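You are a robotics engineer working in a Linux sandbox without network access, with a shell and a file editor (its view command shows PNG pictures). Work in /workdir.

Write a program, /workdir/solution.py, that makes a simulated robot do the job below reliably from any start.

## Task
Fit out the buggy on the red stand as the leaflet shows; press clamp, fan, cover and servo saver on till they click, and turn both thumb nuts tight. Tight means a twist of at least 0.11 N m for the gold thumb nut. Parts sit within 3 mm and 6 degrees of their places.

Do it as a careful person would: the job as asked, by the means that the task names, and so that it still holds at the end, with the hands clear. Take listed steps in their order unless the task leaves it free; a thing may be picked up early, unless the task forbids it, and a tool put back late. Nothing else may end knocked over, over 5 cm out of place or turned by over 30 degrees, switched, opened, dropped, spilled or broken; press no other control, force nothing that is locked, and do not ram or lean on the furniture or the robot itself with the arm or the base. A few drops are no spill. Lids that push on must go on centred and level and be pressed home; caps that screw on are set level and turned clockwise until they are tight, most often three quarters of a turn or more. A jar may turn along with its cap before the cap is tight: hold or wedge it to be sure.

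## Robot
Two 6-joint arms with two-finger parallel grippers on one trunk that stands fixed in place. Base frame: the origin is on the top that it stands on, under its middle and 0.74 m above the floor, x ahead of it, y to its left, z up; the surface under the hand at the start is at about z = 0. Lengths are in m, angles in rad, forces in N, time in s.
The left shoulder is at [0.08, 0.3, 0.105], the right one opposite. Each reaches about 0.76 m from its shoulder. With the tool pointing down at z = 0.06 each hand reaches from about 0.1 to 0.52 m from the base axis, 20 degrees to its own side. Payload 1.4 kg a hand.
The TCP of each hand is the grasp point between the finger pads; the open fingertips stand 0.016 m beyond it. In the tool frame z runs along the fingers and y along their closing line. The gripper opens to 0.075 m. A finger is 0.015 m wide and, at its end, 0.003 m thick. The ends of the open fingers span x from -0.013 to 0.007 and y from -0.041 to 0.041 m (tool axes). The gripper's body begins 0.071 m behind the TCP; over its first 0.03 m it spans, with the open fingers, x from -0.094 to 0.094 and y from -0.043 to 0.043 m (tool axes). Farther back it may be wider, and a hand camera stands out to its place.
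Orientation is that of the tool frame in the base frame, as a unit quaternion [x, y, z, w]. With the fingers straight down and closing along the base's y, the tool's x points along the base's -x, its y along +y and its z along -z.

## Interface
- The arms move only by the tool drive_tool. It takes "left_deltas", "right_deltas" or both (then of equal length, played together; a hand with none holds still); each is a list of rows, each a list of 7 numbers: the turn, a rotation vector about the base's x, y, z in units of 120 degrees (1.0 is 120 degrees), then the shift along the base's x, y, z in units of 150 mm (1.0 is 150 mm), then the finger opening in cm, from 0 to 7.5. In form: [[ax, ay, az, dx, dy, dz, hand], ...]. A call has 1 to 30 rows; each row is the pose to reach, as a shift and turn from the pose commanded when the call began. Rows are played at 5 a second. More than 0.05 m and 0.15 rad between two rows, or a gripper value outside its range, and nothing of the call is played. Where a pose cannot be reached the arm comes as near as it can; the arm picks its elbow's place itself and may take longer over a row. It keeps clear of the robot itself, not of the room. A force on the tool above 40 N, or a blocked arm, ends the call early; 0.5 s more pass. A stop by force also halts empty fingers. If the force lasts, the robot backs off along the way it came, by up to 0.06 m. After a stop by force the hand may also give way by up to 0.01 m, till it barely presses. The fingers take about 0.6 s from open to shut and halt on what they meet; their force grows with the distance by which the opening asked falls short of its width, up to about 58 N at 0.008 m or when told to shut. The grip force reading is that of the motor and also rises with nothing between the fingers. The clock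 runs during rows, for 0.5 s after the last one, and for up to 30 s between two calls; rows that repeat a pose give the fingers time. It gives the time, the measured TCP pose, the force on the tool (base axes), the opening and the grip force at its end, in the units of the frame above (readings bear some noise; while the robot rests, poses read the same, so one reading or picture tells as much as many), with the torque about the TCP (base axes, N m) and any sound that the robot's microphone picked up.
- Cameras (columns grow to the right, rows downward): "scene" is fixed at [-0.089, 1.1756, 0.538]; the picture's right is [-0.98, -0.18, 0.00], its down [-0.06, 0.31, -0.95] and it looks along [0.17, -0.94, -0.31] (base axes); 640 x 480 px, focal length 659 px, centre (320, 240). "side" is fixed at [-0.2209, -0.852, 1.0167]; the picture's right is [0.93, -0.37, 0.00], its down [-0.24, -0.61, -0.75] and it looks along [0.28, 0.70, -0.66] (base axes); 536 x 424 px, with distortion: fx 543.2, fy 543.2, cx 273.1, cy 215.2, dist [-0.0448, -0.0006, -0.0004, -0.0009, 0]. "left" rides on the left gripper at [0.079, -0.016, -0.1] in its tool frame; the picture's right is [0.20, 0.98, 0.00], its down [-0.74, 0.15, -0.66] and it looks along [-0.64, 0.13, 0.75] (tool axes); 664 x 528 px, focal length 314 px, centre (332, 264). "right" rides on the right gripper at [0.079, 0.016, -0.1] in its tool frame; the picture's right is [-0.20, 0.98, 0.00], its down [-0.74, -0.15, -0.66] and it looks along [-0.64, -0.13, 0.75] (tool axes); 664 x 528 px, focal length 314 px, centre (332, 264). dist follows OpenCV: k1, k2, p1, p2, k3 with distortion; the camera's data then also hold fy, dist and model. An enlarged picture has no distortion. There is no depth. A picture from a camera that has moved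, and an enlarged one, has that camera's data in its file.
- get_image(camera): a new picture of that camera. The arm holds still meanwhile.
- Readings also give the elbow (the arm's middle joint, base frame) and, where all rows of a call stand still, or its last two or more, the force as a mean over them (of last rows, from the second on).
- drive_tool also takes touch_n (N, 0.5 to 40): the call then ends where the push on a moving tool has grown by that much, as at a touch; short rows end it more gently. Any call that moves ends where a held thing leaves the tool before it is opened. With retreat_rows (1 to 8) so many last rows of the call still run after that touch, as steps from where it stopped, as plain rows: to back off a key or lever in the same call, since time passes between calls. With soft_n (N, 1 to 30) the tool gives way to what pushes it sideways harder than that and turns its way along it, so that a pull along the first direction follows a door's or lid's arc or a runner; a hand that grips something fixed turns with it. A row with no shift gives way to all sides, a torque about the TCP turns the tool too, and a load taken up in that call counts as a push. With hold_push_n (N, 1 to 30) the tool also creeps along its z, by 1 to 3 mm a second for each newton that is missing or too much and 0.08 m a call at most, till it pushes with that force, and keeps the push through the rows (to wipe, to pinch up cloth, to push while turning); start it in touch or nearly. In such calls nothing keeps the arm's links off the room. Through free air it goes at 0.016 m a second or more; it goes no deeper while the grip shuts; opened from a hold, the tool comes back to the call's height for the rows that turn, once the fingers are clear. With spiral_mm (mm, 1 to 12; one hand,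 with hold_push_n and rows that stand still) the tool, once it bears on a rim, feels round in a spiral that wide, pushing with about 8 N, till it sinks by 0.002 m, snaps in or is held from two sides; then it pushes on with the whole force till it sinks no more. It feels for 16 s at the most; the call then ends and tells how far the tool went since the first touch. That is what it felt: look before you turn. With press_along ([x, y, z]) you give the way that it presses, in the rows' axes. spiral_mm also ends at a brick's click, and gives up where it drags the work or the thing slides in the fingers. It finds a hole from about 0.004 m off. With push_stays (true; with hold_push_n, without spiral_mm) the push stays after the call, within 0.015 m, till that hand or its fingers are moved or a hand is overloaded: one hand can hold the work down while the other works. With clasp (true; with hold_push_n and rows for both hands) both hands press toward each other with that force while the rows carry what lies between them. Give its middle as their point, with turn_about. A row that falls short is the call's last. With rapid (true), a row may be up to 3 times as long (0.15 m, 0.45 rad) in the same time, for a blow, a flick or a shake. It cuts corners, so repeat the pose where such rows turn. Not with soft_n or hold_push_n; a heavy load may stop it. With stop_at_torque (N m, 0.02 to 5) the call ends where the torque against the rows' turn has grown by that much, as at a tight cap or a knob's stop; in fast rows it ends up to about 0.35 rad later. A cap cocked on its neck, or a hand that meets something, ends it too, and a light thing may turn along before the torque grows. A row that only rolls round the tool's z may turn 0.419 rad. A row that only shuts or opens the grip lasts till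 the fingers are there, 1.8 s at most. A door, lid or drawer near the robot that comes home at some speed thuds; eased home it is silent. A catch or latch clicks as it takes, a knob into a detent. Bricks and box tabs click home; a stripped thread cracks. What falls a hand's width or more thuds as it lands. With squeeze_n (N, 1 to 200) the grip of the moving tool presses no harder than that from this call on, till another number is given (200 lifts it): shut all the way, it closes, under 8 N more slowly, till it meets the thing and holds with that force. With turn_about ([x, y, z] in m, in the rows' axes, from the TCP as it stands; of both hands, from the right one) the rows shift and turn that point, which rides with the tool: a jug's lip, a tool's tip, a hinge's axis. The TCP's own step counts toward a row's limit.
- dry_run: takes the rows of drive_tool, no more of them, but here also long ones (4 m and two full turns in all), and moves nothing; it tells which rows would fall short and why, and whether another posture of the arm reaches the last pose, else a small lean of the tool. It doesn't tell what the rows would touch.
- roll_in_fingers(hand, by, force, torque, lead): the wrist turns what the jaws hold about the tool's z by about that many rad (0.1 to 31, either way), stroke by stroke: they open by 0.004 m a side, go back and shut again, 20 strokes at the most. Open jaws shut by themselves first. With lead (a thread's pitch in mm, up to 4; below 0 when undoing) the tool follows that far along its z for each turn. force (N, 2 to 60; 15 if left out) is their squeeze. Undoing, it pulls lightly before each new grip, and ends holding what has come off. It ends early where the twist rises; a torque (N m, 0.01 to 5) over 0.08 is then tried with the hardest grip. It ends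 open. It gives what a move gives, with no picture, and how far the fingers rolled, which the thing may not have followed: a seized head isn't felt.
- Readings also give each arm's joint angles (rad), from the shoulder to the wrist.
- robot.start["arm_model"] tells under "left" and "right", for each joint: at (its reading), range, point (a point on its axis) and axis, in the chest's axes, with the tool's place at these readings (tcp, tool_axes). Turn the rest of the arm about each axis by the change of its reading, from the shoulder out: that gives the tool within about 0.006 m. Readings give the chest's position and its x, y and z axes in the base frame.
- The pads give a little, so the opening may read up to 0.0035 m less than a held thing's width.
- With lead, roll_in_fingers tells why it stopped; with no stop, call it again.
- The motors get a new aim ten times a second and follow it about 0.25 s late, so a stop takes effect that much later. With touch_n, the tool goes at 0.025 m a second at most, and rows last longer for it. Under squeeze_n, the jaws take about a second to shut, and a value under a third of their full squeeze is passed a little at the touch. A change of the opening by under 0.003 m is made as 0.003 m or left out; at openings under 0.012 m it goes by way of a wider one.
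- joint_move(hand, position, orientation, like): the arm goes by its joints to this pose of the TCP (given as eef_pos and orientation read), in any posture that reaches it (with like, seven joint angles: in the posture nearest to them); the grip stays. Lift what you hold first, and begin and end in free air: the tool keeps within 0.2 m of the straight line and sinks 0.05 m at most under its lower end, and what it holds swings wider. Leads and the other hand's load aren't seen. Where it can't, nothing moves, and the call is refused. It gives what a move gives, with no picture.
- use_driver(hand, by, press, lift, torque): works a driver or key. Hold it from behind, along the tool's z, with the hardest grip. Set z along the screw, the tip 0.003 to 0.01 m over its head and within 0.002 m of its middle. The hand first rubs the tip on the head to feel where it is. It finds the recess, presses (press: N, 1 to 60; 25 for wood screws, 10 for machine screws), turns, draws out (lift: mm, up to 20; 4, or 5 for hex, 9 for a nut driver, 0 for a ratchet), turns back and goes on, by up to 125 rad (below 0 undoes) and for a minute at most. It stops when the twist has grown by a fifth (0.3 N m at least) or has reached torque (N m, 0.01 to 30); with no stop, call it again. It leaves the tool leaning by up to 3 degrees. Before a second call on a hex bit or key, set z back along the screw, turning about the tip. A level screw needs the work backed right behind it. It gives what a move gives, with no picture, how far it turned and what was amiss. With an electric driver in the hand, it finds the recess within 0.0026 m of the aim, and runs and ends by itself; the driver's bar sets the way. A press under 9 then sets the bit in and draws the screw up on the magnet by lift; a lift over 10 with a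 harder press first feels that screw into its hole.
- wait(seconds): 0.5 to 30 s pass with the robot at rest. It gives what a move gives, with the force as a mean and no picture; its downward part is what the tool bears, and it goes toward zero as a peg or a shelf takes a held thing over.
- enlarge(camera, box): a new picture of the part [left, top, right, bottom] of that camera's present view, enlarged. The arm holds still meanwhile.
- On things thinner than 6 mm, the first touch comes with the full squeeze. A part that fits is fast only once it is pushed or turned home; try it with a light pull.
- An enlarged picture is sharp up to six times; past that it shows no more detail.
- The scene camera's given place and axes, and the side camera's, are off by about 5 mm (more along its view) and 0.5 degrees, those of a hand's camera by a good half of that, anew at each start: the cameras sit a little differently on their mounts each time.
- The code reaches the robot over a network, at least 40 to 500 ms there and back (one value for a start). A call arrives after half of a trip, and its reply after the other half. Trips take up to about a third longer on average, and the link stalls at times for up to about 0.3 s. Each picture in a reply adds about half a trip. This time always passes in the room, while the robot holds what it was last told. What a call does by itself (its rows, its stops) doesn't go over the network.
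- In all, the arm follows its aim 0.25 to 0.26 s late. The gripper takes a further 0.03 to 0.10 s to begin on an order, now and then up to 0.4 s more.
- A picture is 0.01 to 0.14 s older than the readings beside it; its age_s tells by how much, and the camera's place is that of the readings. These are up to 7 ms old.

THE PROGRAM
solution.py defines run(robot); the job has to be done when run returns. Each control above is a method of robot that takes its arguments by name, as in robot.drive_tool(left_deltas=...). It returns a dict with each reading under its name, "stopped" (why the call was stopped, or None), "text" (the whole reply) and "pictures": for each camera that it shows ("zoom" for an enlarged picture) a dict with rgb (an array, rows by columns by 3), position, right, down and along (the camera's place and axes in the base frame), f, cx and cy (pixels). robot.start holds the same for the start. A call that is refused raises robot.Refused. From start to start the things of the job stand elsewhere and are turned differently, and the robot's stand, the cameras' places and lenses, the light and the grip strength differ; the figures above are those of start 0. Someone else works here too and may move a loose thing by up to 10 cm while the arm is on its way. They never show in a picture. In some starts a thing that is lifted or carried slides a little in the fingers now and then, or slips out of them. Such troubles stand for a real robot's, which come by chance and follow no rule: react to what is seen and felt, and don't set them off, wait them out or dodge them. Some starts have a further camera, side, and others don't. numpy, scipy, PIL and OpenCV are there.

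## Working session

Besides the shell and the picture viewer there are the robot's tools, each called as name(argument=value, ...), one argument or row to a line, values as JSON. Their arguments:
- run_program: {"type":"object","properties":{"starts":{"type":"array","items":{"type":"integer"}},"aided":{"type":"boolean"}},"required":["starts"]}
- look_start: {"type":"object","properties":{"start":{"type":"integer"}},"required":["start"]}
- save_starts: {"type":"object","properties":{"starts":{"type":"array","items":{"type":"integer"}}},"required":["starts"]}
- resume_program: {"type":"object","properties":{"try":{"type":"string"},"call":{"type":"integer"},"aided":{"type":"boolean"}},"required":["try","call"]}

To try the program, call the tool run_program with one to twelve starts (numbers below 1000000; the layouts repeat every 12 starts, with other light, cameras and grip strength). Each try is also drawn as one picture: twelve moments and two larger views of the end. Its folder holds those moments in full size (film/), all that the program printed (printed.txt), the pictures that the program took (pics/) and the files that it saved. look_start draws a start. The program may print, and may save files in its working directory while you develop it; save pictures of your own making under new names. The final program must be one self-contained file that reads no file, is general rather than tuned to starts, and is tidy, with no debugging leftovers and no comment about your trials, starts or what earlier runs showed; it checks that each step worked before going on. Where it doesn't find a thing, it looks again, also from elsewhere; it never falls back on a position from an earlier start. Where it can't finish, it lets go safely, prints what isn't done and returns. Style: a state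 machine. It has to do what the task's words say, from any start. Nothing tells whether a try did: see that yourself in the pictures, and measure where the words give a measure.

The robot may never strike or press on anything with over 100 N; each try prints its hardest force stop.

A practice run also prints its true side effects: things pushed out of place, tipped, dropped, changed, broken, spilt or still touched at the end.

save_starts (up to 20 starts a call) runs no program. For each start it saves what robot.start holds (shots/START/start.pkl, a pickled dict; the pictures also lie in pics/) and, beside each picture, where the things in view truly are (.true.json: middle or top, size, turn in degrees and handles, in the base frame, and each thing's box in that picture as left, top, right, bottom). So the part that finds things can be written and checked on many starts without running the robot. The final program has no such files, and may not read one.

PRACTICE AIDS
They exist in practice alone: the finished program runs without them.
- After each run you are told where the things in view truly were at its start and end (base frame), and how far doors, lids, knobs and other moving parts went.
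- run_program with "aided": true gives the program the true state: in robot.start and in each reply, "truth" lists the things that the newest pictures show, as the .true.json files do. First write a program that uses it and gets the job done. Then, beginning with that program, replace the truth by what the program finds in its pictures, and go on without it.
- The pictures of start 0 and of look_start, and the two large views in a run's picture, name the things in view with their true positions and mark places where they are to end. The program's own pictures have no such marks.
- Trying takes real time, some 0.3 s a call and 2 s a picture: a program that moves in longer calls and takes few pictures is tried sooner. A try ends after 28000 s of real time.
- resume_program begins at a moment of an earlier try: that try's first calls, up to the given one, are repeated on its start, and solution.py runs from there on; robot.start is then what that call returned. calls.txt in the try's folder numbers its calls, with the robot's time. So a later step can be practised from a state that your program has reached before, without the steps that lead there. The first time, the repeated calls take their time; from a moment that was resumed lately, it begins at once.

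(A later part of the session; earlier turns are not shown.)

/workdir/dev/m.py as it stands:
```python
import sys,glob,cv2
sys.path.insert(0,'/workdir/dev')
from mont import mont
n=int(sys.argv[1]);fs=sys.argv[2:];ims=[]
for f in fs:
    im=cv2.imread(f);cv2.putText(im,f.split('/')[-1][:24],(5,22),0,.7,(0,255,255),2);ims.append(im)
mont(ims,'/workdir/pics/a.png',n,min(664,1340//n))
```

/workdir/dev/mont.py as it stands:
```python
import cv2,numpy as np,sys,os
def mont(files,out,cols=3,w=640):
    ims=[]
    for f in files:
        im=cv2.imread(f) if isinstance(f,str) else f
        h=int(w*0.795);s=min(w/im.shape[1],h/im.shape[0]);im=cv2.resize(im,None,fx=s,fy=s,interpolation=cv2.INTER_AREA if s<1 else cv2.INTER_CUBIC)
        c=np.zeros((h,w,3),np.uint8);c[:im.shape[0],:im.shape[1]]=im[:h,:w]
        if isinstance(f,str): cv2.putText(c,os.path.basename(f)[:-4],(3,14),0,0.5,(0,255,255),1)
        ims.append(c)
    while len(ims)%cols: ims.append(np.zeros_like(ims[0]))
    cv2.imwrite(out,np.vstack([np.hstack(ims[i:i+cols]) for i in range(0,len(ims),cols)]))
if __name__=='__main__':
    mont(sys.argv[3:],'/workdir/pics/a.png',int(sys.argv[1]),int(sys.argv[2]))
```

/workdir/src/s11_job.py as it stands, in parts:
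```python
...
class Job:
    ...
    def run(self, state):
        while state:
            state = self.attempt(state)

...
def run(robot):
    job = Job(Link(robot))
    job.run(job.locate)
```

View /workdir/pics/a.png

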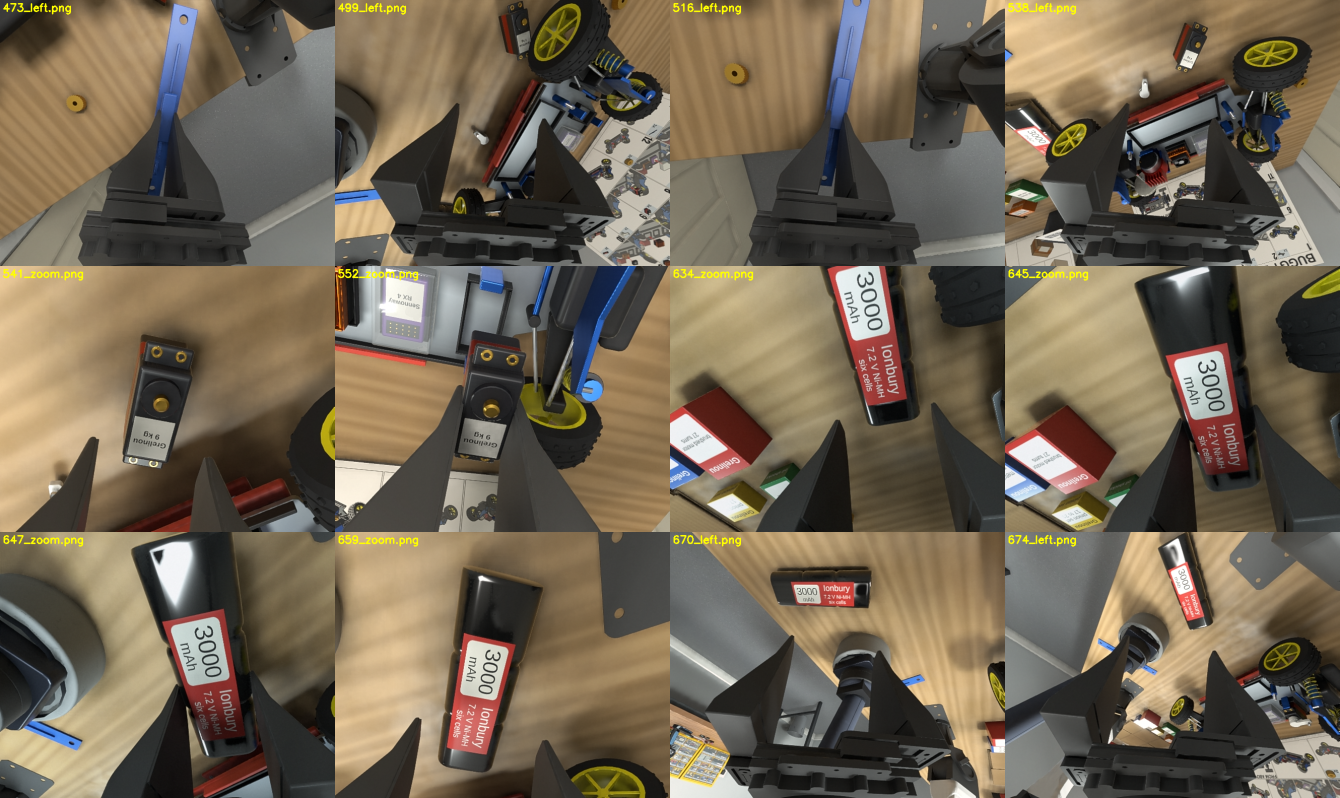

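```bash
cd /workdir && sed -n 19,192p src/s9_handling.py
```

```text
class Hand:
    """What an arm does with parts."""

    def __init__(self, bench, arm):
        self.bench, self.arm = bench, arm

    @property
    def where(self):
        """The pose of the part in the hand."""
        return self.arm.tool() @ self.arm.held

    def go(self, tool, gap=None):
        self.bench.travel(self.arm, self.arm.solve(tool)[0], gap)

    def carry(self, poses, step=0.012, force=None, point=None):
        """Leads the part through some poses; at the last one it bears with a force on a point given in its own frame."""
        point = apply(poses[-1], np.zeros(3) if point is None else point)
        self.arm.glide([where @ inv(self.arm.held) for where in poses], step, None, force, point)

    def hover(self, where, tolerance=0.0006):
        self.carry([where])
        self.arm.settle(where @ inv(self.arm.held), tolerance)

    # Taking and leaving

    def look_again(self, part, where):
        """Has a last look at a part, and one more for as long as it is not quite where it was.

        The motor's flanks mirror the table, so less of its outline shows. A part that has just been confirmed from
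        elsewhere may be hidden from here.
        """
        arm, part.where, confirmed, part.confirmed = self.arm, where, part.confirmed, False
        for _ in range(3):
            sight, before = arm.look([zoom_on(arm, corners_round(part.kind, part.where))]), part.middle
            fit = fit_lying(self.bench, sight, part)
            unclear = fit.score < (0.23 if part.kind is MOTOR else 0.3)
            if fit.points < 40 or unclear and confirmed:
                return
            if unclear:
                break
            part.where = sight.camera @ fit.where
            if part.middle[2] < 0.04 and turn_round(self.bench, sight, part, fit):
                raise Lost(f'the {part.kind.name} lies another way round')
            if norm((part.where - where)[:3, 3]) > 0.02:
                break
            if norm(part.middle - before) < 0.006:
                return
        raise Lost(f'the {part.kind.name} is not where it was')

    def pinch(self, tool, kind):
        """Closes the fingers at a pose; gives how far they are off it."""
        arm = self.arm
        arm.glide([tool], 0.003)
        arm.settle(tool, 0.001, 2)
        miss = (inv(tool) @ arm.tool())[:3, 3]
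        if norm(miss) > 0.005:
            note('miss', miss * 1000, arm.reading('force'))  # DEV
            raise Trouble(f'the fingers do not get round the {kind.name}')
        arm.set_grip(0)
        note('grip', miss * 1000, arm.gap * 1000, arm.reading('gripper_force'), arm.reading('force'))  # DEV
        return miss

    def grab(self, part, hold):
        """Takes hold of a part. Where the fingers catch the strap's plate instead of its rib, it lies higher than it seemed."""
        arm, kind = self.arm, part.kind
        self.go(shifted(hold.tool, hold.open_way[-1]), hold.gap)
        self.look_again(part, hold.where)
        versus(part, part.where)  # DEV
        tool = part.where @ hold.grasp
        near = shifted(tool, unit(hold.open_way[0]) * min(0.01, norm(hold.open_way[0])))
        arm.glide([shifted(tool, offset) for offset in hold.open_way[::-1]] + [near])
        arm.settle(near, 0.001, 2)
        miss = self.pinch(tool, kind)
        for rise in (0.005, 0.01):
            if kind is STRAP and arm.gap > 0.017:
                arm.set_grip(hold.gap)
                miss = self.pinch(shifted(tool, Z * rise), kind)
        if not self.grips(hold):
            self.leave(hold.gap, hold.open_way)
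            raise Lost(f'the fingers did not close on the {kind.name} as they should')
        arm.load, arm.held = part, shifted(inv(hold.grasp), -miss * (1, 0, 1))

    def lift(self, hold):
        """Takes the part into free air, bit by bit. One that catches on something is put back."""
        arm, kind = self.arm, self.arm.load.kind
        way = pose(p=np.vstack([0 * Z, along(hold.loaded_way, 0.025)])) @ arm.tool()
        for count, tool in enumerate(way[1:]):
            arm.glide([tool], 0.008)
            note('lifted', self.arm.gap * 1000, self.arm.reading('force'), (self.arm.tool() - tool)[:3, 3] * 1000)  # DEV
            if norm((tool - arm.tool())[:3, 3] * (1, 1, 0.65)) > 0.01:
                arm.failures.append(way[0])
                arm.glide(list(way[count::-1]), 0.008)
                arm.load.where = resting(kind, self.where)
                self.leave(hold.gap, hold.open_way)
                raise Lost(f'the {kind.name} catches on something')
        if kind in (PACK, STRAP):
            self.check_load()

    def grips(self, hold):
        return abs(self.arm.gap + 0.0007 - hold.width) < 0.003

    def check_load(self, sight=None):
        """Finds how the part sits in the fingers; tells whether it could be made out."""
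        arm = self.arm
        if arm.gap < 0.003:
            raise Lost(f'the {arm.load.kind.name} has left the fingers')
        fit = fit_load(self.bench, sight or arm.look([zoom_on(arm, corners_round(arm.load.kind, self.where))]))
        if fit.score > 0.4:
            arm.held = arm.mount @ fit.where
        return fit.score > 0.5

    def has_slid(self, hold):
        slip = self.arm.held @ hold.grasp
        return norm(apply(slip, TIP) - TIP) > 0.007 or norm(turn_of(slip[:3, :3])) > 10 * DEG

    def hardships(self, poses, hold):
        """How hard it is to have the part in these poses, as it now sits in the fingers."""
        return hold_costs(self.bench.space(self.arm), poses @ inv(self.arm.held), hold.width)[0]

    def check_hold(self, hold, wary, sight=None):
        """Makes sure that the part sits in the fingers as planned or, if not wary, at least so that the hand has room."""
        seen, slid = self.check_load(sight), self.has_slid(hold)
        if (slid or not seen) if wary else slid and np.isinf(self.hardships(hold.tool @ inv(hold.grasp), hold)):
            raise Trouble(f'the {self.arm.load.kind.name} does not sit well in the fingers')

    def leave(self, gap, way):
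        """Opens the fingers and draws the hand back."""
        arm = self.arm
        arm.load = None
        arm.glide([arm.tool()])
        arm.set_grip(gap)
        tool = arm.tool()
        arm.glide([shifted(tool, offset) for offset in way], 0.008)

    def back_off(self):
        """Draws the hand, and what it holds, into free air."""
        arm, space = self.arm, self.bench.space(self.arm)
        if space.all(arm.q[None])[0] < 0.008:
            tool, load = arm.tool(), apply(arm.held, skin(arm.load.kind)) if arm.load else finger_cloud(arm.gap, FINGER_EDGES)
            way = way_out(space, tool, arm.gap, load)[1] or [unit(Z - tool[:3, 2]) * 0.03]
            arm.glide([shifted(tool, offset) for offset in way], 0.006)

    def let_go(self, gap):
        self.arm.load = None
        self.arm.set_grip(max(self.arm.gap, gap))
        self.back_off()

    def land(self, where, beyond=0.004):
        """Lowers the part to a pose and some way beyond; tells how far above that pose it comes to rest."""
        self.hover(shifted(where, Z * 0.003))
        self.carry([shifted(where, -Z * beyond)], 0.0015)
        return (self.where - where)[2, 3]

    def put_down(self, hold):
        """Lays the part on the table. One that has slid in the fingers is levelled only as far as the hand has room for that."""
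        part, shares = self.arm.load, np.linspace(0, 1, 5)
        self.go(shifted(hold.tool, hold.loaded_way[-1]))
        self.check_load()
        poses = between(hold.where, hold.tool @ self.arm.held, shares)
        poses = shifted(poses, -Z * apply(poses, part.kind.shape.corners)[..., 2].min(-1, keepdims=True))
        costs = np.max([self.hardships(shifted(poses, offset), hold) for offset in [0 * Z, *hold.loaded_way]], 0)
        where = poses[np.argmin(np.minimum(costs, 30 - 10 * shares) + 5 * shares)]
        note('share', np.round(costs, 1))  # DEV
        self.carry([shifted(where, offset) for offset in hold.loaded_way[::-1]])
        if self.land(where) > 0.004:
            note('landed high', *self.off(where))  # DEV
            self.bench.table.bare &= ~self.bench.table.under(part.kind.shape, where, 0.015)
            raise Trouble(f'something lies under the {part.kind.name}')
        part.where = resting(part.kind, self.where)
        note('put down', *self.off(where))  # DEV
        self.leave(hold.gap, hold.open_way)

    # Raking
```

```bash
cd /workdir && cat src/s6_arm.py | sed -n 1,292p
```

```text
from s5_planning import *  # DEV

# ----------------------------------------------------------------------------------------------------------------------
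# An arm: its true kinematics, learnt from pictures of the buggy, its motion and its camera
# ----------------------------------------------------------------------------------------------------------------------
OPEN = 0.075
LINK_WEIGHTS = ((1, 12.2, (0, 0, 0.132)), (2, 8.3, (-0.054, 0, 0.122)), (3, 4.5, (0, 0, 0.055)), (4, 3.4, (0, 0, 0)),
                (5, 5.4, (0.005, 0, 0.07)))
JOINT_LAG = np.array([0.004, 0.014, 0.007, 0.007, 0.010, 0.005])
JOINT_STIFFNESS = np.array([80, 80, 80, 10, 10, 10])
JOINT_LEVERS = np.array([0.35, 0.35, 0.3, 0.25, 0.18, 0.06])
JOINT_PLAY = np.array([0.002, 0.002, 0.002, 0.003, 0.003, 0.004])
ERROR_SPREAD = np.r_[0.025, 0.025, 0.01, 0.006, 0.008, 0.02,        # the arm's foot: shift and turn
                     0.001, 0.012, 0.012, 0.06, 0.06, 0.06,         # the joints' zeros
                     0.001, 0.002, 0.003, 0.008, 0.008, 0.005,      # the joints' give, rad per N m
                     0.0015, 0.0015, 0.0015, 0.005, 0.005, 0.001]   # the hand on the wrist: shift and turn


class Trouble(Exception):
    """A step did not go as it should."""


class Stopped(Trouble):
    """The robot has ended a move early."""


class Link:
    """The connection to the robot, with its latest readings."""

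    def __init__(self, robot):
        self.robot, self.state, self.clicks, self.calls = robot, robot.start, 0, 0

    def tell(self, news):
        print(f'{self.state["clock"]:5.0f} s: {news}')

    def call(self, name, **arguments):
        self.calls += 1
        try:
            reply = getattr(self.robot, name)(**arguments)
        except self.robot.Refused as refusal:
            raise Trouble(f'{name} was refused: {refusal}') from None
        self.clicks += any(sound in str(reply.get('heard')) for sound in ('click', 'snap'))
        if 'left_eef_pos' in reply:
            self.state = reply
        return reply


def camera_of(picture):
    return pose(squared_up(np.array([picture[k] for k in ('right', 'down', 'along')]).T), picture['position'])


def gravity_torques(frames):
    moment, weight, torques = 0, 0, []
    for k, mass, centre in reversed(LINK_WEIGHTS):
        moment, weight = moment + mass * apply(frames[k], centre), weight + mass
        lever, axis = moment - weight * frames[k][..., :3, 3], frames[k][..., :3, JOINT_AXES[k]]
        torques.append(lever[..., 0] * axis[..., 1] - lever[..., 1] * axis[..., 0])
    return np.stack([0 * torques[0]] + torques[::-1], -1)


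class Sight:
    """Pictures taken from one posture, and where the camera then stood."""

    def __init__(self, arm, views, q):
        self.arm, self.views, self.q, self.gap = arm, views, q, arm.gap
        self.camera = arm.tool(q) @ arm.mount

    @property
    def tool(self):
        return self.camera @ inv(self.arm.mount)

    @property
    def hand(self):
        return hand_shape(round(self.gap / MM)), inv(self.arm.mount)

    def seen(self, things):
        """(shape, pose) pairs as the camera has them, and the hand."""
        return [(shape, inv(self.camera) @ where) for shape, where in things] + [self.hand]


class Arm:
    def __init__(self, link, hand):
        self.link, self.hand = link, hand
        self.stated_mount = inv(forward(hand, self.q)) @ camera_of(link.state['pictures'][hand])
        self.commanded, self.grip, self.load, self.held = self.q, OPEN, None, None
        self.sag, self.push = np.zeros(6), np.zeros(6)
        self.unlearn()
        self.take_heart()

    def unlearn(self):
        self.origin, self.errors, self.mount = np.eye(4), np.zeros(len(ERROR_SPREAD)), camera_mount(self.hand)
        self.covariance, self.fixes = np.diag(ERROR_SPREAD ** 2), []

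    def take_heart(self):
        """Forgets the poses in which something has gone wrong, and keeps no farther off the robot's body than usual."""
        self.failures, self.shyness = [], 0.005

    def reading(self, name):
        return np.array(self.link.state[f'{self.hand}_{name}'], float)

    @property
    def q(self):
        """The joint readings, refined by the finer reading of the tool's place."""
        a, s = self.reading('joint angles'), -SIDE[self.hand]
        q = np.array([s * a[0], a[1], a[3], a[4], s * (a[5] - np.pi / 2), s * a[6]])
        slopes = jacobian(self.hand, q)[:3]
        miss = self.reading('eef_pos') - forward(self.hand, q)[:3, 3]
        return q + slopes.T @ np.linalg.solve(slopes @ slopes.T + 0.02 * np.eye(3), miss)

    @property
    def gap(self):
        return float(self.reading('opening'))

    @property
    def base(self):
        return self.origin @ nudge(self.errors[:6])

    # Kinematics

    def bend(self, q, errors):
        """How far the true joint angles lie from their readings."""
        return errors[6:12] + errors[12:18] * gravity_torques(link_frames(self.hand, q + errors[6:12]))

    def frames(self, q, errors=None):
        errors = self.errors if errors is None else errors
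        base = self.origin @ nudge(errors[:6])
        frames = [base @ frame for frame in link_frames(self.hand, q + self.bend(q, errors))]
        return frames[:-1] + [frames[-1] @ nudge(errors[18:])]

    def tool(self, q=None):
        return self.frames(self.q if q is None else q)[-1]

    def solve(self, tools):
        """The joint readings at which the tool truly has these poses, and their distance from the limits."""
        true, margin = inverse(self.hand, inv(self.base) @ tools @ inv(nudge(self.errors[18:])))
        q = true - self.errors[6:12]
        for _ in range(2):
            q = true - self.bend(q, self.errors)
        return q, np.minimum(margin, np.minimum(q - LOWER, UPPER - q).min(-1))

    def misses(self, q, world, errors):
        """By what step the world, seen at these poses in the camera, lies off where the arm has it."""
        return step_of(self.frames(q, errors)[-1] @ self.mount @ world)

    def slopes(self, q, world):
        here = self.misses(q, world, self.errors)
        steps = np.eye(len(self.errors)) * 1e-5
        return here, np.stack([(self.misses(q, world, self.errors + step) - here) / 1e-5 for step in steps], -1)

    @staticmethod
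    def scatter(slopes):
        """The covariance that the play in the joints leaves."""
        play = slopes[..., 6:12] * JOINT_PLAY
        return play @ np.swapaxes(play, -1, -2) + np.diag(np.square([0.0003] * 3 + [0.001] * 3))

    def doubt(self, sight):
        """The covariance of the world's pose in a sight."""
        slopes = self.slopes(sight.q, inv(sight.camera))[1]
        return slopes @ self.covariance @ slopes.T + self.scatter(slopes)

    def learn(self, q, world, information):
        """Adds one sighting of the world's pose and fits the arm's errors to all of them."""
        self.fixes.append((q, world, information))
        postures, seen, information = map(np.array, zip(*self.fixes))
        for _ in range(3):
            miss, slopes = self.slopes(postures, seen)
            weight = np.linalg.solve(np.eye(6) + information @ self.scatter(slopes), information)
            if len(self.fixes) > 4:
                weight /= 1 + np.einsum('ni,nij,nj->n', miss, weight, miss)[:, None, None] / 40
            weighted = np.swapaxes(slopes, 1, 2) @ weight
            self.covariance = np.linalg.inv((weighted @ slopes).sum(0) + np.diag(ERROR_SPREAD ** -2.0))
            self.errors -= self.covariance @ (np.einsum('nij,nj->i', weighted, miss) + self.errors / ERROR_SPREAD ** 2)

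    # Motion

    def rows(self, commands, grip=None, **options):
        """Plays joint commands, one to a row."""
        self.grip = self.grip if grip is None else grip
        commands = np.clip(commands, LOWER, UPPER)
        for first in range(0, len(commands), 30):
            start, tools = forward(self.hand, self.commanded), forward(self.hand, commands[first:first + 30])
            turns = turn_of(tools[:, :3, :3] @ start[:3, :3].T) / (120 * DEG)
            shifts = (tools[:, :3, 3] - start[:3, 3]) / 0.15
            rows = np.c_[turns, shifts, np.full(len(tools), np.clip(self.grip, 0, OPEN) * 100)]
            reply = self.link.call('drive_tool', **{f'{self.hand}_deltas': rows.tolist()}, **options)
            self.commanded = commands[first + len(tools) - 1]
            if reply['stopped'] or 'out of reach' in reply['text']:
                self.shyness += 0.004 * ("robot's body" in reply['text'])
                self.relax()
                raise Stopped(f'the {self.hand} arm stopped: {reply["stopped"] or "a pose was out of reach"}')

    def relax(self):
        """Commands the posture that the arm is in, which takes all force off it."""
        self.commanded, self.push = self.q, np.zeros(6)
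        tool = forward(self.hand, self.commanded)
        self.link.call('joint_move', hand=self.hand, position=tool[:3, 3].tolist(),
                       orientation=Rotation.from_matrix(tool[:3, :3]).as_quat().tolist(),
                       like=self.reading('joint angles').tolist())

    def play(self, commands, grip=None, **options):
        """Plays commands with as many rows between them as a row's limits ask for."""
        rows = [self.commanded]
        for q in np.clip(commands, LOWER, UPPER):
            for count in itertools.count(1):
                way = np.linspace(rows[-1], q, count + 1)
                tools = forward(self.hand, way)
                distance, angle = apart(tools[:-1], tools[1:])
                if distance.max() < 0.045 and angle.max() < 0.14:
                    break
            rows += list(way[1:])
        self.rows(rows[1:], grip, **options)

    def follow(self, way, grip=None, push=0, **options):
        """Moves through postures, leading each joint by as much as its friction makes it trail."""
        lead, commands = np.clip(self.commanded - self.q - self.offset(self.q) - self.push, -JOINT_LAG, JOINT_LAG), []
        for a, b in zip([self.q, *way], way):
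            lead = np.clip(lead + 4 * (b - a), -JOINT_LAG, JOINT_LAG)
            commands.append(b + 0.9 * lead + self.offset(b))
        pushes, self.push = np.linspace(self.push, push + np.zeros(6), len(way) + 1)[1:], push + np.zeros(6)
        self.play(commands + pushes, grip, **options)

    def glide(self, tools, step=0.012, grip=None, force=None, point=None):
        """Moves the tool on straight lines through some poses, by `step` a row, and builds up a force at a point."""
        way = []
        for a, b in zip([self.tool(), *tools], tools):
            distance, angle = apart(a, b)
            way += list(between(a, b, np.linspace(0, 1, int(max(distance, 0.15 * angle) / step) + 2)[1:]))
        way = self.solve(np.array(way))[0]
        self.follow(way, grip, 0 if force is None else self.bearing(way[-1], force, point))

    def settle(self, tool, tolerance, tries=3):
        """Works the joints through their friction till the tool has a pose; its height may be twice as far off.

        After so many tries it goes on only while the tool is far off.
        """
        goal = self.solve(tool)[0]
        for allowed in [tolerance] * tries + [tolerance + 0.0012] * 3:
            q, here = self.q, self.tool()
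            if norm((here - tool)[:3, 3] * (1, 1, 0.5)) < allowed and apart(here, tool)[1] < 15 * allowed:
                return
            sign, off = np.sign(goal - q), np.abs(goal - q) * JOINT_LEVERS > 0.0003
            first = np.where(off, q + self.offset(q) + 0.6 * sign * JOINT_LAG, self.commanded)
            last = np.where(off, goal + self.offset(q) + 0.85 * sign * JOINT_LAG, self.commanded)
            self.play(np.linspace(first, last, 3))
            moved = (self.q - q) * sign > 0.001
            self.sag = self.sag + off * np.where(moved, 0.4 * (goal - self.q), 0.0015 * sign)

    def bearing(self, q, force, point=None):
        """How far the joints' commands have to lie beyond a posture for the tool to bear on a point with a force."""
        lever = np.zeros(3) if point is None else point - self.tool(q)[:3, 3]
        return np.r_[force, np.cross(lever, force)] @ jacobian(self.hand, q + self.errors[6:12]) / JOINT_STIFFNESS

    def offset(self, q):
        """What is added to a command to bear the load, and for the sag that has been found in this posture."""
        return self.sag + (self.bearing(q, Z * self.load.kind.weight) if self.load else 0)

    def set_grip(self, gap, squeeze=200):
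        self.rows([self.commanded] * 2, gap, squeeze_n=squeeze)

    # Pictures

    def picture(self, box=None):
        if box is None:
            return self.link.call('get_image', camera=self.hand)['pictures'][self.hand]
        return self.link.call('enlarge', camera=self.hand, box=[float(v) for v in box])['pictures']['zoom']

    def look(self, boxes=(None,)):
        pictures = [self.picture(box) for box in boxes]
        q = inverse(self.hand, camera_of(pictures[0]) @ inv(self.stated_mount))[0]
        return Sight(self, [View(picture) for picture in pictures], q)


LENS = np.array([332, 264, 313.8])


def box_round(points, least=2.0, most=5.0):
    """The box of a hand camera's picture that shows points given in the camera's frame, enlarged within bounds."""
    pixels = points[:, :2] / np.maximum(points[:, 2:], 0.02) * LENS[2] + LENS[:2]
    low, high = pixels.min(0), pixels.max(0)
    half = LENS[:2] / np.clip((2 * LENS[:2] / (high - low + 1)).min(), least, most)
    middle = np.clip((low + high) / 2, half, 2 * LENS[:2] - half)
    return [*(middle - half), *(middle + half)]


def cameras_facing(target, distances, elevations, azimuths, pixel=(332, 115)):
    """Camera poses, in every spin, that show the target at a given pixel."""
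    distance, elevation, azimuth, spin = [
        a.ravel() for a in np.meshgrid(distances, elevations, azimuths, np.arange(24) * 15 * DEG)]
    ray = unit(np.r_[pixel - LENS[:2], LENS[2]])
    to_axis = turn(unit(np.cross(ray, Z)) * np.arccos(ray[2]))
    aim = rot(2, azimuth) @ rot(1, -np.pi / 2 - elevation)
    return pose(aim @ rot(2, spin) @ to_axis, target - distance[:, None] * aim[:, :, 2])
```

```bash
cd /workdir && sed -n 228,403p src/s9_handling.py
```

```text
                base.where = sight.camera @ fit.where if fit.score > 0.5 else base.where
                versus(base, base.where)  # DEV
                seat = base.where @ inv(base.seat) @ seat
        return world @ seat

    def approach(self, hold, wary):
        """Brings the part over its seat; gives the seat as the arm has it."""
        kind = self.arm.load.kind
        self.go(shifted(hold.tool, hold.loaded_way[-1]))
        self.check_hold(hold, wary)
        self.carry([shifted(hold.where, offset) for offset in hold.loaded_way[:0:-1] + [Z * (kind.entry + 0.007)]])
        seat = self.sight_seat(hold)
        self.hover(shifted(seat, Z * (kind.entry + 0.004)), 0.001)
        return seat

    def seat(self, hold, wary):
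        """Puts the part in its place and presses it on if it has to click; the fingers stay on it."""
        kind = self.arm.load.kind
        way_in = {MOTOR: self.lay_in, CLAMP: self.clip_on, SAVER: self.slip_on, STRAP: self.slip_on, NUT: self.slip_on}
        seat = self.approach(hold, wary)
        for _ in range(3):
            clicks = self.arm.link.clicks
            with contextlib.suppress(Stopped):
                if way_in.get(kind, self.slide_in)(seat) and (kind.button is None or self.press(clicks)):
                    return
            if self.arm.link.clicks > clicks and kind.button is not None or not self.comes_off():
                return
            self.carry([shifted(self.where, Z * 0.003), shifted(seat, Z * (kind.entry + 0.007))], 0.004)
            seat = self.sight_seat(hold)
        raise Trouble(f'the {kind.name} does not go into its place')

    def lay_in(self, seat):
        """Lowers the motor behind its front plate, and then along that plate past the stop at its rear, rear end first."""
        ahead, seat = seat[:3, 0], seat @ pose(turn(-Y * DEG))
        self.hover(shifted(seat, Z * (MOTOR.entry + 0.003) - ahead * 0.0025), 0.001)
        self.carry([shifted(seat, Z * 0.014 - ahead * 0.0025)], 0.002)
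        note('behind', *self.off(seat))  # DEV
        for height, down in ((0.014, 0), (MOTOR.drop, 1)):
            self.carry([shifted(seat, Z * height + ahead * 0.0015)], 0.0012, ahead * 1.4 - Z * down)
            note('along', *self.off(seat))  # DEV
        self.carry([shifted(seat, Z * MOTOR.drop + ahead * 0.0007)], 0.0012)
        note('laid', *self.off(seat))  # DEV
        return (self.where - seat)[2, 3] < MOTOR.drop + 0.0026

    def clip_on(self, seat):
        height = self.land(shifted(seat, Z * CLAMP.rim), 0.006)
        note('laid', *self.off(seat))  # DEV
        return height < 0.006

    def slip_on(self, seat):
        """Taps the part on its studs, each time where its holes are the most likely to meet them, till it sinks.

        The first tap is meant to miss. It tells how high the studs are, and so how far the camera was out along its view.
        Where the part sinks only a little, it is on the edge of a hole, and the next taps stay close by.
        """
        kind, tool = self.arm.load.kind, self.arm.tool()
        guesses = self.bench.random.standard_t(5, (700, 3)) * (0.0013, 0.0013, 0.004 * (kind is STRAP))
        chances, bias = np.ones(len(guesses)), np.zeros(3)

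        def nearness(aim):
            return np.exp(-(norm((guesses - aim) * (1, 1, 0.08 * (kind is STRAP))) / 0.0011) ** 2)

        view, neighbours = (tool @ self.arm.mount - seat)[:3, 3], nearness(guesses[:, None])
        rise = self.tap(seat, np.r_[unit(inv(seat)[:2, :3] @ tool[:3, 1]) * 0.0038, 0])[1]
        seat = shifted(seat, np.clip(rise, -0.0035, 0.0035) * np.r_[0.6 * view[:2] / view[2], 1])
        for _ in range(18):
            aim = guesses[(neighbours @ chances).argmax()] - bias
            tried, rise = self.tap(seat, aim)
            if rise > -0.0009:
                seat = shifted(seat, Z * 0.5 * rise)
                chances *= 1 - 0.75 * nearness(tried)
            elif self.sink(seat, max(kind.rim - 0.005, 0)) < 0.7 * kind.rim:
                return kind is not STRAP or self.sink(seat, 0) < 0.003
            else:
                chances *= 0.2 + nearness(tried) ** 0.4 * (1 - 0.7 * nearness(tried) ** 3)
            bias += 0.35 * (tried - aim - bias)
        return False

    def tap(self, seat, aim):
        """Sets the part on its studs at an (x, y, yaw); gives the one at which it rests, and how far above their tops."""
        rim = self.arm.load.kind.rim
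        top = seat @ flat(*aim[:2], rim, aim[2])
        above = shifted(top, Z * 0.003)
        self.carry([shifted(self.where, Z * max(0, (above - self.where)[2, 3])), above, top], 0.0015)
        note('tap', aim * 1000)  # DEV
        height = self.sink(seat, rim - 0.001)
        here = inv(seat) @ self.where
        return np.r_[here[:2, 3], yaw_of(here)], height - rim

    def sink(self, seat, height):
        """Pushes the part straight down toward a height over its seat; gives the height that it gets to."""
        here = inv(seat) @ self.where
        self.carry([seat @ flat(*here[:2, 3], height, yaw_of(here))] * 2, 0.002, -Z * 3.5)
        note('   sink', height * 1000, *self.off(seat))  # DEV
        return (self.where - seat)[2, 3]

    def off(self, seat):  # DEV
        return np.r_[(self.where - seat)[:3, 3] * 1000, turn_of((self.where @ inv(seat))[:3, :3]) / DEG], self.arm.reading('force')  # DEV

    def slide_in(self, seat):
        """Sets the part on the rim of its tray, dips one corner into it, slides that home and brings the rest down."""
        kind = self.arm.load.kind
        way = np.r_[np.sign(inv(seat)[:2, :3] @ self.arm.tool()[:3, 0] + 0.01 * np.array([1, -1])) * (kind.corner != 0), 0]
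        low = np.r_[kind.corner, 0] * way
        onward, push = seat[:3, :3] @ way, 1.8 + 0.4 * kind.weight
        start = shifted(seat, Z * kind.rim - onward * (0.0024 + 0.0002 * kind.weight))
        rim = self.land(start)
        note('rim', *self.off(seat))  # DEV
        angles = 0.0015 / np.clip(np.abs(kind.corner), 0.0143, 0.0344) * np.sign(low[:2])
        dip = pose(turn([-angles[1], angles[0], 0]))
        self.carry([shifted(start, Z * rim) @ dip], 0.003, -Z * 3, low)
        note('dip', *self.off(seat))  # DEV
        home = shifted(seat, onward * 0.0007 + Z * rim)
        self.carry([shifted(home, Z * kind.rim) @ dip], 0.001, onward * push - Z * 2, low)
        note('slid', *self.off(seat))  # DEV
        self.carry([shifted(home, Z * (kind.rim - 0.002)), home], 0.002, onward * push - Z * 4)
        note('level', *self.off(seat))  # DEV
        self.carry([shifted(seat, Z * rim)], 0.001, -Z * 4)
        note('down', *self.off(seat))  # DEV
        return kind.button is not None or (self.where - seat)[2, 3] - rim < 0.4 * kind.rim

    def press(self, clicks):
        """Pushes the part straight down, harder and harder; tells whether it has clicked."""
        where, button, link = self.where, self.arm.load.kind.button, self.arm.link
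        for force in range(9, 50, 6):
            if link.clicks > clicks or self.arm.reading('force')[2] > 28:
                break
            self.carry([where] * 2, 0.001, -Z * force, button * (1, 1, 0))
            note('press', force, *self.off(where))  # DEV
        self.carry([where] * 2, 0.001)
        return link.clicks > clicks

    def comes_off(self):
        """Tries the part with a pull that is too light to lift the buggy."""
        where = self.where
        self.carry([shifted(where, Z * 0.007)], 0.002)
        note('pull', *self.off(where))  # DEV
        if (self.where - where)[2, 3] > 0.0025:
            return True
        self.carry([where], 0.002)
        return False

    # Tightening

    def tighten(self, arc):
        """Turns a nut stroke by stroke, till the twist has ended two strokes on end."""
        arm, stops = self.arm, 0
        self.go(shifted(arc[0], Z * 0.035), NUT_GAP)
        world = fit_buggy(self.bench, arm.look([None, FAR_HALF]))
        arc = arc if world is None else world @ arc
        arm.glide([arc[0]], 0.008)
        for stroke in range(450 // len(arc)):
            arm.settle(arc[0], 0.001, 2)
            starting = stroke * len(arc) < 50
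            arm.set_grip(0, 12 if starting else NUT_SQUEEZE)
            if abs(arm.gap - 0.019) > 0.003:
                raise Lost('the thumb nut is not on its stud')
            stops = stops + 1 if self.meets_twist(arc, 2 * starting) else 0
            reached = apart(arc, arm.tool())[1].argmin()
            note('stroke', stroke, stops, reached, arm.reading('wrist_torque'), nut_truth(arc))  # DEV
            arm.set_grip(NUT_GAP)
            if stops == 2:
                break
            arm.follow(arm.solve(arc[reached::-1])[0])
        arm.glide([shifted(arm.tool(), Z * 0.04)], 0.008)
        return stops == 2

    def meets_twist(self, arc, push):
        way = self.arm.solve(arc[1:])[0]
        try:
            self.arm.follow(way, push=self.arm.bearing(way[len(way) // 2], -Z * push), stop_at_torque=NUT_TWIST)
        except Stopped as stop:
            if 'torque' not in str(stop):
                raise
            return True
        return False
```

```bash
cd /workdir && grep joint runs/056_start166/calls.txt | tr '\n' ';'; echo; fs=""; for s in 159 160 161 162 163 164 165 166 167 168 170; do f=$(ls runs/056_start$s/pics/*.png | grep -v "/000_" | awk -F/ '{split($NF,a,"_"); print a[1], $0}' | sort -n | grep -v zoom | tail -1 | cut -d' ' -f2); fs="$fs $f"; done; echo $fs; python dev/m.py 4 $fs; sed -n '/^class Kind/,/^KIT/p' src/s3_models.py | head -120
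```

```text
113 311.6 s joint_move;225 524.8 s joint_move;384 764.0 s joint_move;694 1317.7 s joint_move;793 1584.2 s joint_move;799 1591.8 s joint_move;901 1857.2 s joint_move;906 1863.7 s joint_move;
runs/056_start159/pics/1025_left.png runs/056_start160/pics/1027_left.png runs/056_start161/pics/905_left.png runs/056_start162/pics/1034_left.png runs/056_start163/pics/1080_left.png runs/056_start164/pics/1040_left.png runs/056_start165/pics/1033_left.png runs/056_start166/pics/971_left.png runs/056_start167/pics/934_left.png runs/056_start168/pics/1011_left.png runs/056_start170/pics/1261_left.png
class Kind:
    """A sort of part.

    seats: where its origin belongs. base: the kind that it sits on. turns: how often it looks the same in a full turn.
    grips: for each way to pinch it, the heading of the closing line, the width and the spots where the fingertips may end.
    pinches: more such ways, which serve only to move it about on the table. With no heading, the line runs along its z.
    entry: how far above its seat it comes level with anything that may stop it.
    rim: how far above its seat it rests where it has missed its tray, stud or cradle.
    corner: the corner of its underside, where it goes into a tray; negative where it goes over one, 0 where it is round.
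    button: where it is pressed till it clicks. weight: in N.
    sides: which of its directions may point down when it has fallen over.
    drop: how far above its seat it is let go, where the fingers have no room further down.
    """

    def __init__(self, name, shape, seats, grips, rim, entry=None, turns=1, corner=None, button=None, base=None,
                 sides=(), weight=0.2, drop=0, pinches=()):
        self.name, self.shape, self.turns, self.base, self.weight = name, shape, turns, base, weight
        self.seats = [pose(p=np.array(seat) * MM) for seat in seats]
        self.rests = np.array([np.eye(4)] + [lying_on(shape, unit(np.array(side))) for side in sides])
        self.grips, self.pinches = [[(heading, width * MM, np.array(places) * MM) for heading, width, places in ways]
                                    for ways in (grips, pinches)]
        self.rim, self.entry, self.drop = rim * MM, (entry or rim) * MM, drop * MM
        self.button, self.corner = [None if v is None else np.array(v) * MM for v in (button, corner)]
        self.alike = flat(0, 0, 0, np.arange(turns) * 2 * np.pi / turns)


def lying_on(shape, side):
    r = turn(unit(np.cross(Z, side) + 1e-9 * X) * np.arccos(-side[2]))
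    return pose(r, np.r_[-r[:2] @ shape.middle, -(np.vstack(shape.solids[:shape.exact]) @ r[2]).min()])


def spots(xs, ys, zs):
    return list(itertools.product(xs, ys, zs))


def motor_kind():
    axis = (0, 18)
    solids = [chamfered('silver', 0, 35.8, -24.1, 25.8, 1.2, axis), chamfered('black', 0, 33.1, -27.2, -23, 1.1, axis),
              disc('silver', 0, 11.5, 25.8, 28.5, axis, 16), disc('gold', 0, 12, 31.2, 36.8, axis, 16)]
    shape = Shape(solids, [disc('any', 0, 3, 28.5, 31.2, axis, 8)])
    return Kind('motor', shape, [(29, -68, 44.5)], [(90, 36, spots((0, -10, 10, -19, 20), [0], [13]))], 9, 23,
                weight=1.6, drop=2.5, sides=[-X])


def clamp_kind():
    angles = np.linspace(0, np.pi / 2, 6)
    half = [prism('red', [(r * np.cos(a), 3 + r * np.sin(a)) for r in (18.4, 21.9) for a in pair], 0, -12.9, 12.9)
            for pair in zip(angles, angles[1:])] + [block('red', 25.8, (18.4, 21.9), (0, 3))]
    fins = [block('red', 25.8, (y - 0.8, y + 0.8), (4 + np.sqrt(18.4 ** 2 - y ** 2), 33.7)) for y in range(-15, 16, 5)]
    grips = [(0, 25.8, spots([0], [0], [25])), (90, 43.8, spots((0, -5, 5), [0], (3.5, 6.5)))]
    return Kind('clamp', Shape(mirrored(half, 1) + fins), [(30, -68, 59.5)], grips, 3, 21, 2, button=(0, 0, 33.7),
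                sides=[-X, X, Z, Y + 0.21 * Z, -Y + 0.21 * Z], pinches=[(None, 33.7, [(0, 16.5, 16.85)])])


def controller_kind():
    grooves = [block('groove', 29, (k * 3.66 - 1.21, k * 3.66 + 1.21), (19, 19.7)) for k in range(-3, 4)]
    solids = [rounded('black', 34, 34, (0, 11.8), 0.6), block('orange', 34, 34, (11.8, 19.65)), *grooves,
              *tray('orange', 0, 0, 29, 29, (19.65, 22.85), 1.8)]
    grips = [(0, 34, spots([0], (0, -11, 11), (9, 5))), (90, 34, spots((0, -11, 11), [0], (9, 5)))]
    return Kind('speed controller', Shape(solids, looks=0.991), [(32, -17, DECK)], grips, 4, turns=2, corner=(17, 17),
                weight=0.5, sides=[Z, X, -X, Y, -Y])


def fan_kind():
    shape = Shape([rounded('black', 28, 28, (0, 11.1), 1), disc('white', 2, 9.2, 10.8, 11.15, sides=20)], looks=0.985)
    grips = [(0, 28, spots([0], (0, -9, 9), [6]))]
    return Kind('fan', shape, [(32, -17, DECK + 19.7)], grips, 3.2, turns=4, corner=(14, 14), button=(0, 0, 11),
                base='speed controller', sides=[Z, Y, -Y])


def receiver_kind():
    shape = Shape([rounded('purple', 36, 24, (0, 16), 0.9), block('white', (-16.1, 5), 20.2, (15.5, 16.1)),
                   block('black', (7.5, 15.5), 19, (15.5, 16.1))], looks=0.992)
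    grips = [(0, 36, spots([0], (0, -7, 7), (7, 5))), (90, 24, spots((0, -12, 12), [0], (7, 5)))]
    return Kind('receiver', shape, [(32, 31, DECK)], grips, 4, corner=(18, 12), sides=[Z, X, -X, Y, -Y])


def cover_kind():
    grips = [(0, 45.6, spots([0], (0, -11, 11), [7])), (90, 33.6, spots((0, -16, 16), [0], [7]))]
    shape = Shape([rounded('clear', 45.4, 33.4, (0, 19), 1.2)])
    return Kind('cover', shape, [(32, 31, DECK)], grips, 7.5, 16, 2, (-21, -15), (0, 0, 19), sides=[Z, X, -X, Y, -Y])


def servo_kind():
    solids = [rounded('black', 39.9, 19.8, (0, 34.1), 1.1), block('band', 40, 19.9, (9.5, 21.2)),
              block('black', 54, 17.8, (26.5, 28.1)), block('white', (0, 18.2), 16.3, (34, 34.2)),
              disc('black', 2, 13.2, 34.1, 37.8, (-10.1, 0), 20), disc('gold', 2, 5.7, 37.8, 41, (-10.1, 0), 16)]
    grips = [(90, 20, spots((0, -11, 11), [0], (18, 12)))]
    return Kind('servo', Shape(solids, looks=0.993), [(32, 76, DECK)], grips, 8.6, 25, corner=(20, 10), weight=0.5,
                pinches=[(90, 20, spots((-18, 18), [0], (18, 27))), (0, 54, spots([0], (0, -6, 6), [23]))],
                sides=[Y, -Y, X - 0.28 * Z, -X - 0.28 * Z, Z + 0.27 * X])


def saver_kind():
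    arm = prism('white', [(-5.2, 0), (5.2, 0), (3.1, 23.9), (-3.1, 23.9)], 2, 7.9, 11)
    bore = disc('silver', 2, 6, -0.02, 1, sides=16)
    shape = Shape([disc('white', 2, 15, 0, 11, sides=24), arm, bore], [disc('any', 2, 5, 11, 17, (0, 20.5), 10)])
    grips = [(heading, 15, spots([0], [0], (3, 5))) for heading in (0, -20, 20)]
    pinches = [(heading, 15, spots([0], [0], [4])) for heading in (-38, 38)] + [(0, 7.5, spots([0], [17], [5]))]
    pinches += [(90 - 10 * s, 31.6, [(x * s, 8.4 + 0.18 * x, z)]) for s in (-1, 1) for x, z in ((3.6, 8), (0.5, 9.8))]
    return Kind('servo saver', shape, [(22, 76, DECK + 38)], grips, 3.5, button=(0, 0, 11), base='servo', pinches=pinches,
                sides=[X + 0.18 * Y, -X + 0.18 * Y, Z])


def pack_kind():
    section = [(s * (11.7 + 12 * np.cos(a)), 12 + 12 * np.sin(a)) for a in np.linspace(-1, 1, 9) * np.pi / 2 for s in (1, -1)]
    shape = Shape([prism('black', section, 1, -66.3, 66.3), block('label', 31, (-47.3, 36.3), (23.5, 24.1)),
                   block('white', 24.9, (-1.5, 33.8), (23.5, 24.15))])
    grips = [(0, 47, spots([0], (0, -12, 12, -24, 24), [9]))]
    return Kind('pack', shape, [(-36, 0, DECK)], grips, 7, corner=(0, 67.5), weight=3,
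                pinches=[(0, 47, spots([0], (-36, 36, -47, 47, -58, 58), [9]))])


def strap_kind():
    shape = Shape([block('blue', 20, 178, (0, 2.4)), block('blue', 11.4, 43.3, (2.4, 13.1))],
                  [block('blue', 2.5, 126, (2.4, 4))] + [disc('any', 2, 8, 0, 2.45, (0, y), 12) for y in (-80, 80)])
    return Kind('strap', shape, [(-36, 0, 67)], [(0, 11.5, spots([0], (0, -13, 13), [6]))], 11, turns=2)


def nut_kind():
```

View /workdir/pics/a.png

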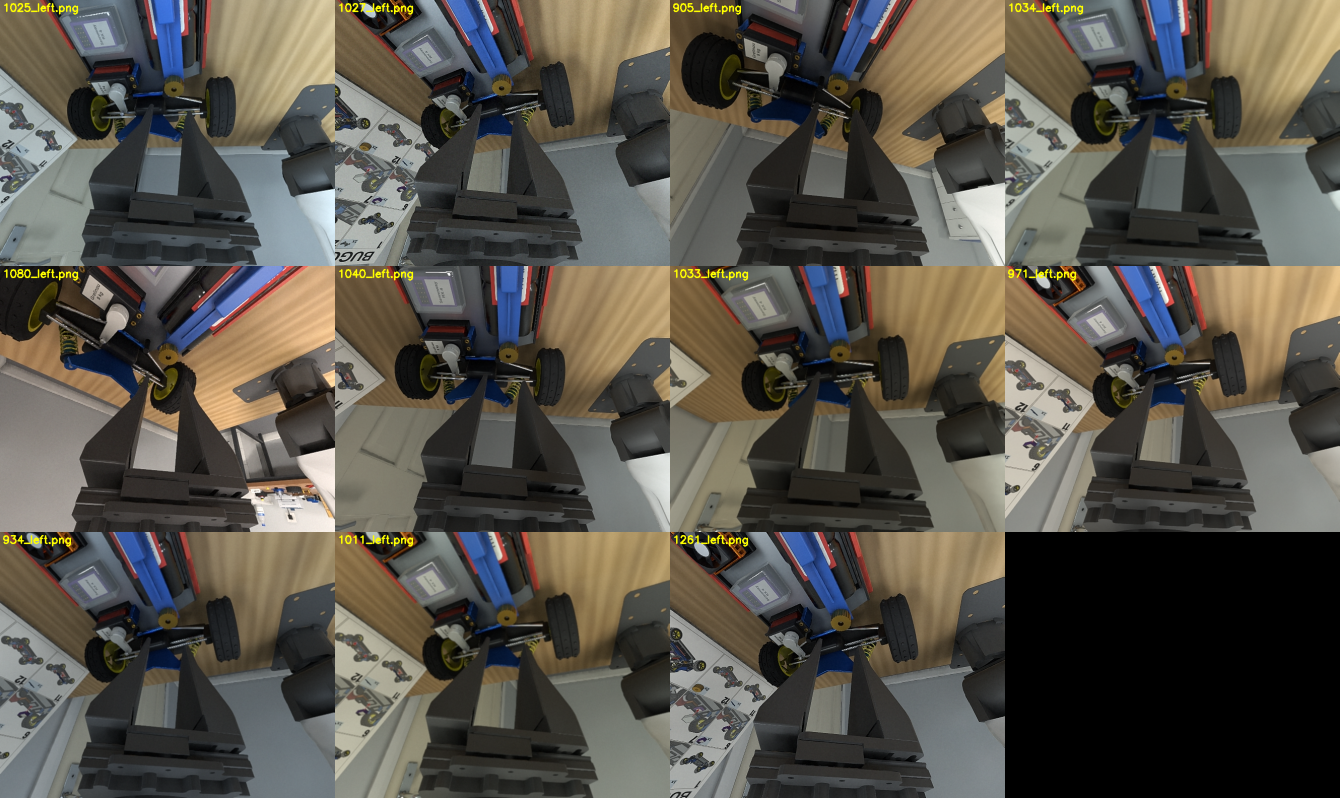

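```bash
cd /workdir && cat > dev/rear.py <<'E'
import glob,sys,re,subprocess
fs=[]
for R in sorted(glob.glob(f'/workdir/runs/{sys.argv[1]}_*')):
    try: T=[float(l.split()[0]) for l in open(R+'/printed.txt') if 'thumb nut is fitted' in l]
    except Exception: continue
    if not T: continue
    calls=[l.split() for l in open(R+'/calls.txt')]
    pc=[c for c in calls if c[-1] in('get_image','enlarge')]
    P=sorted((f for f in glob.glob(R+'/pics/*.png') if not f.split('/')[-1].startswith('000')),key=lambda f:int(f.split('/')[-1].split('_')[0]))
    fs.append([f for c,f in zip(pc,P) if float(c[1])<T[0]+0.6][-1])
subprocess.run(['python','/workdir/dev/m.py','4',*fs])
E
python dev/rear.py 056; sed -n '112,114p;224,226p;383,385p;693,695p' runs/056_start166/calls.txt | tr '\n' ';'
```

```text
112 310.7 s drive_tool;113 311.6 s joint_move;114 312.4 s drive_tool;224 523.9 s drive_tool;225 524.8 s joint_move;226 525.6 s drive_tool;383 763.2 s drive_tool;384 764.0 s joint_move;385 764.9 s drive_tool;693 1316.9 s drive_tool;694 1317.7 s joint_move;695 1318.6 s drive_tool;
```

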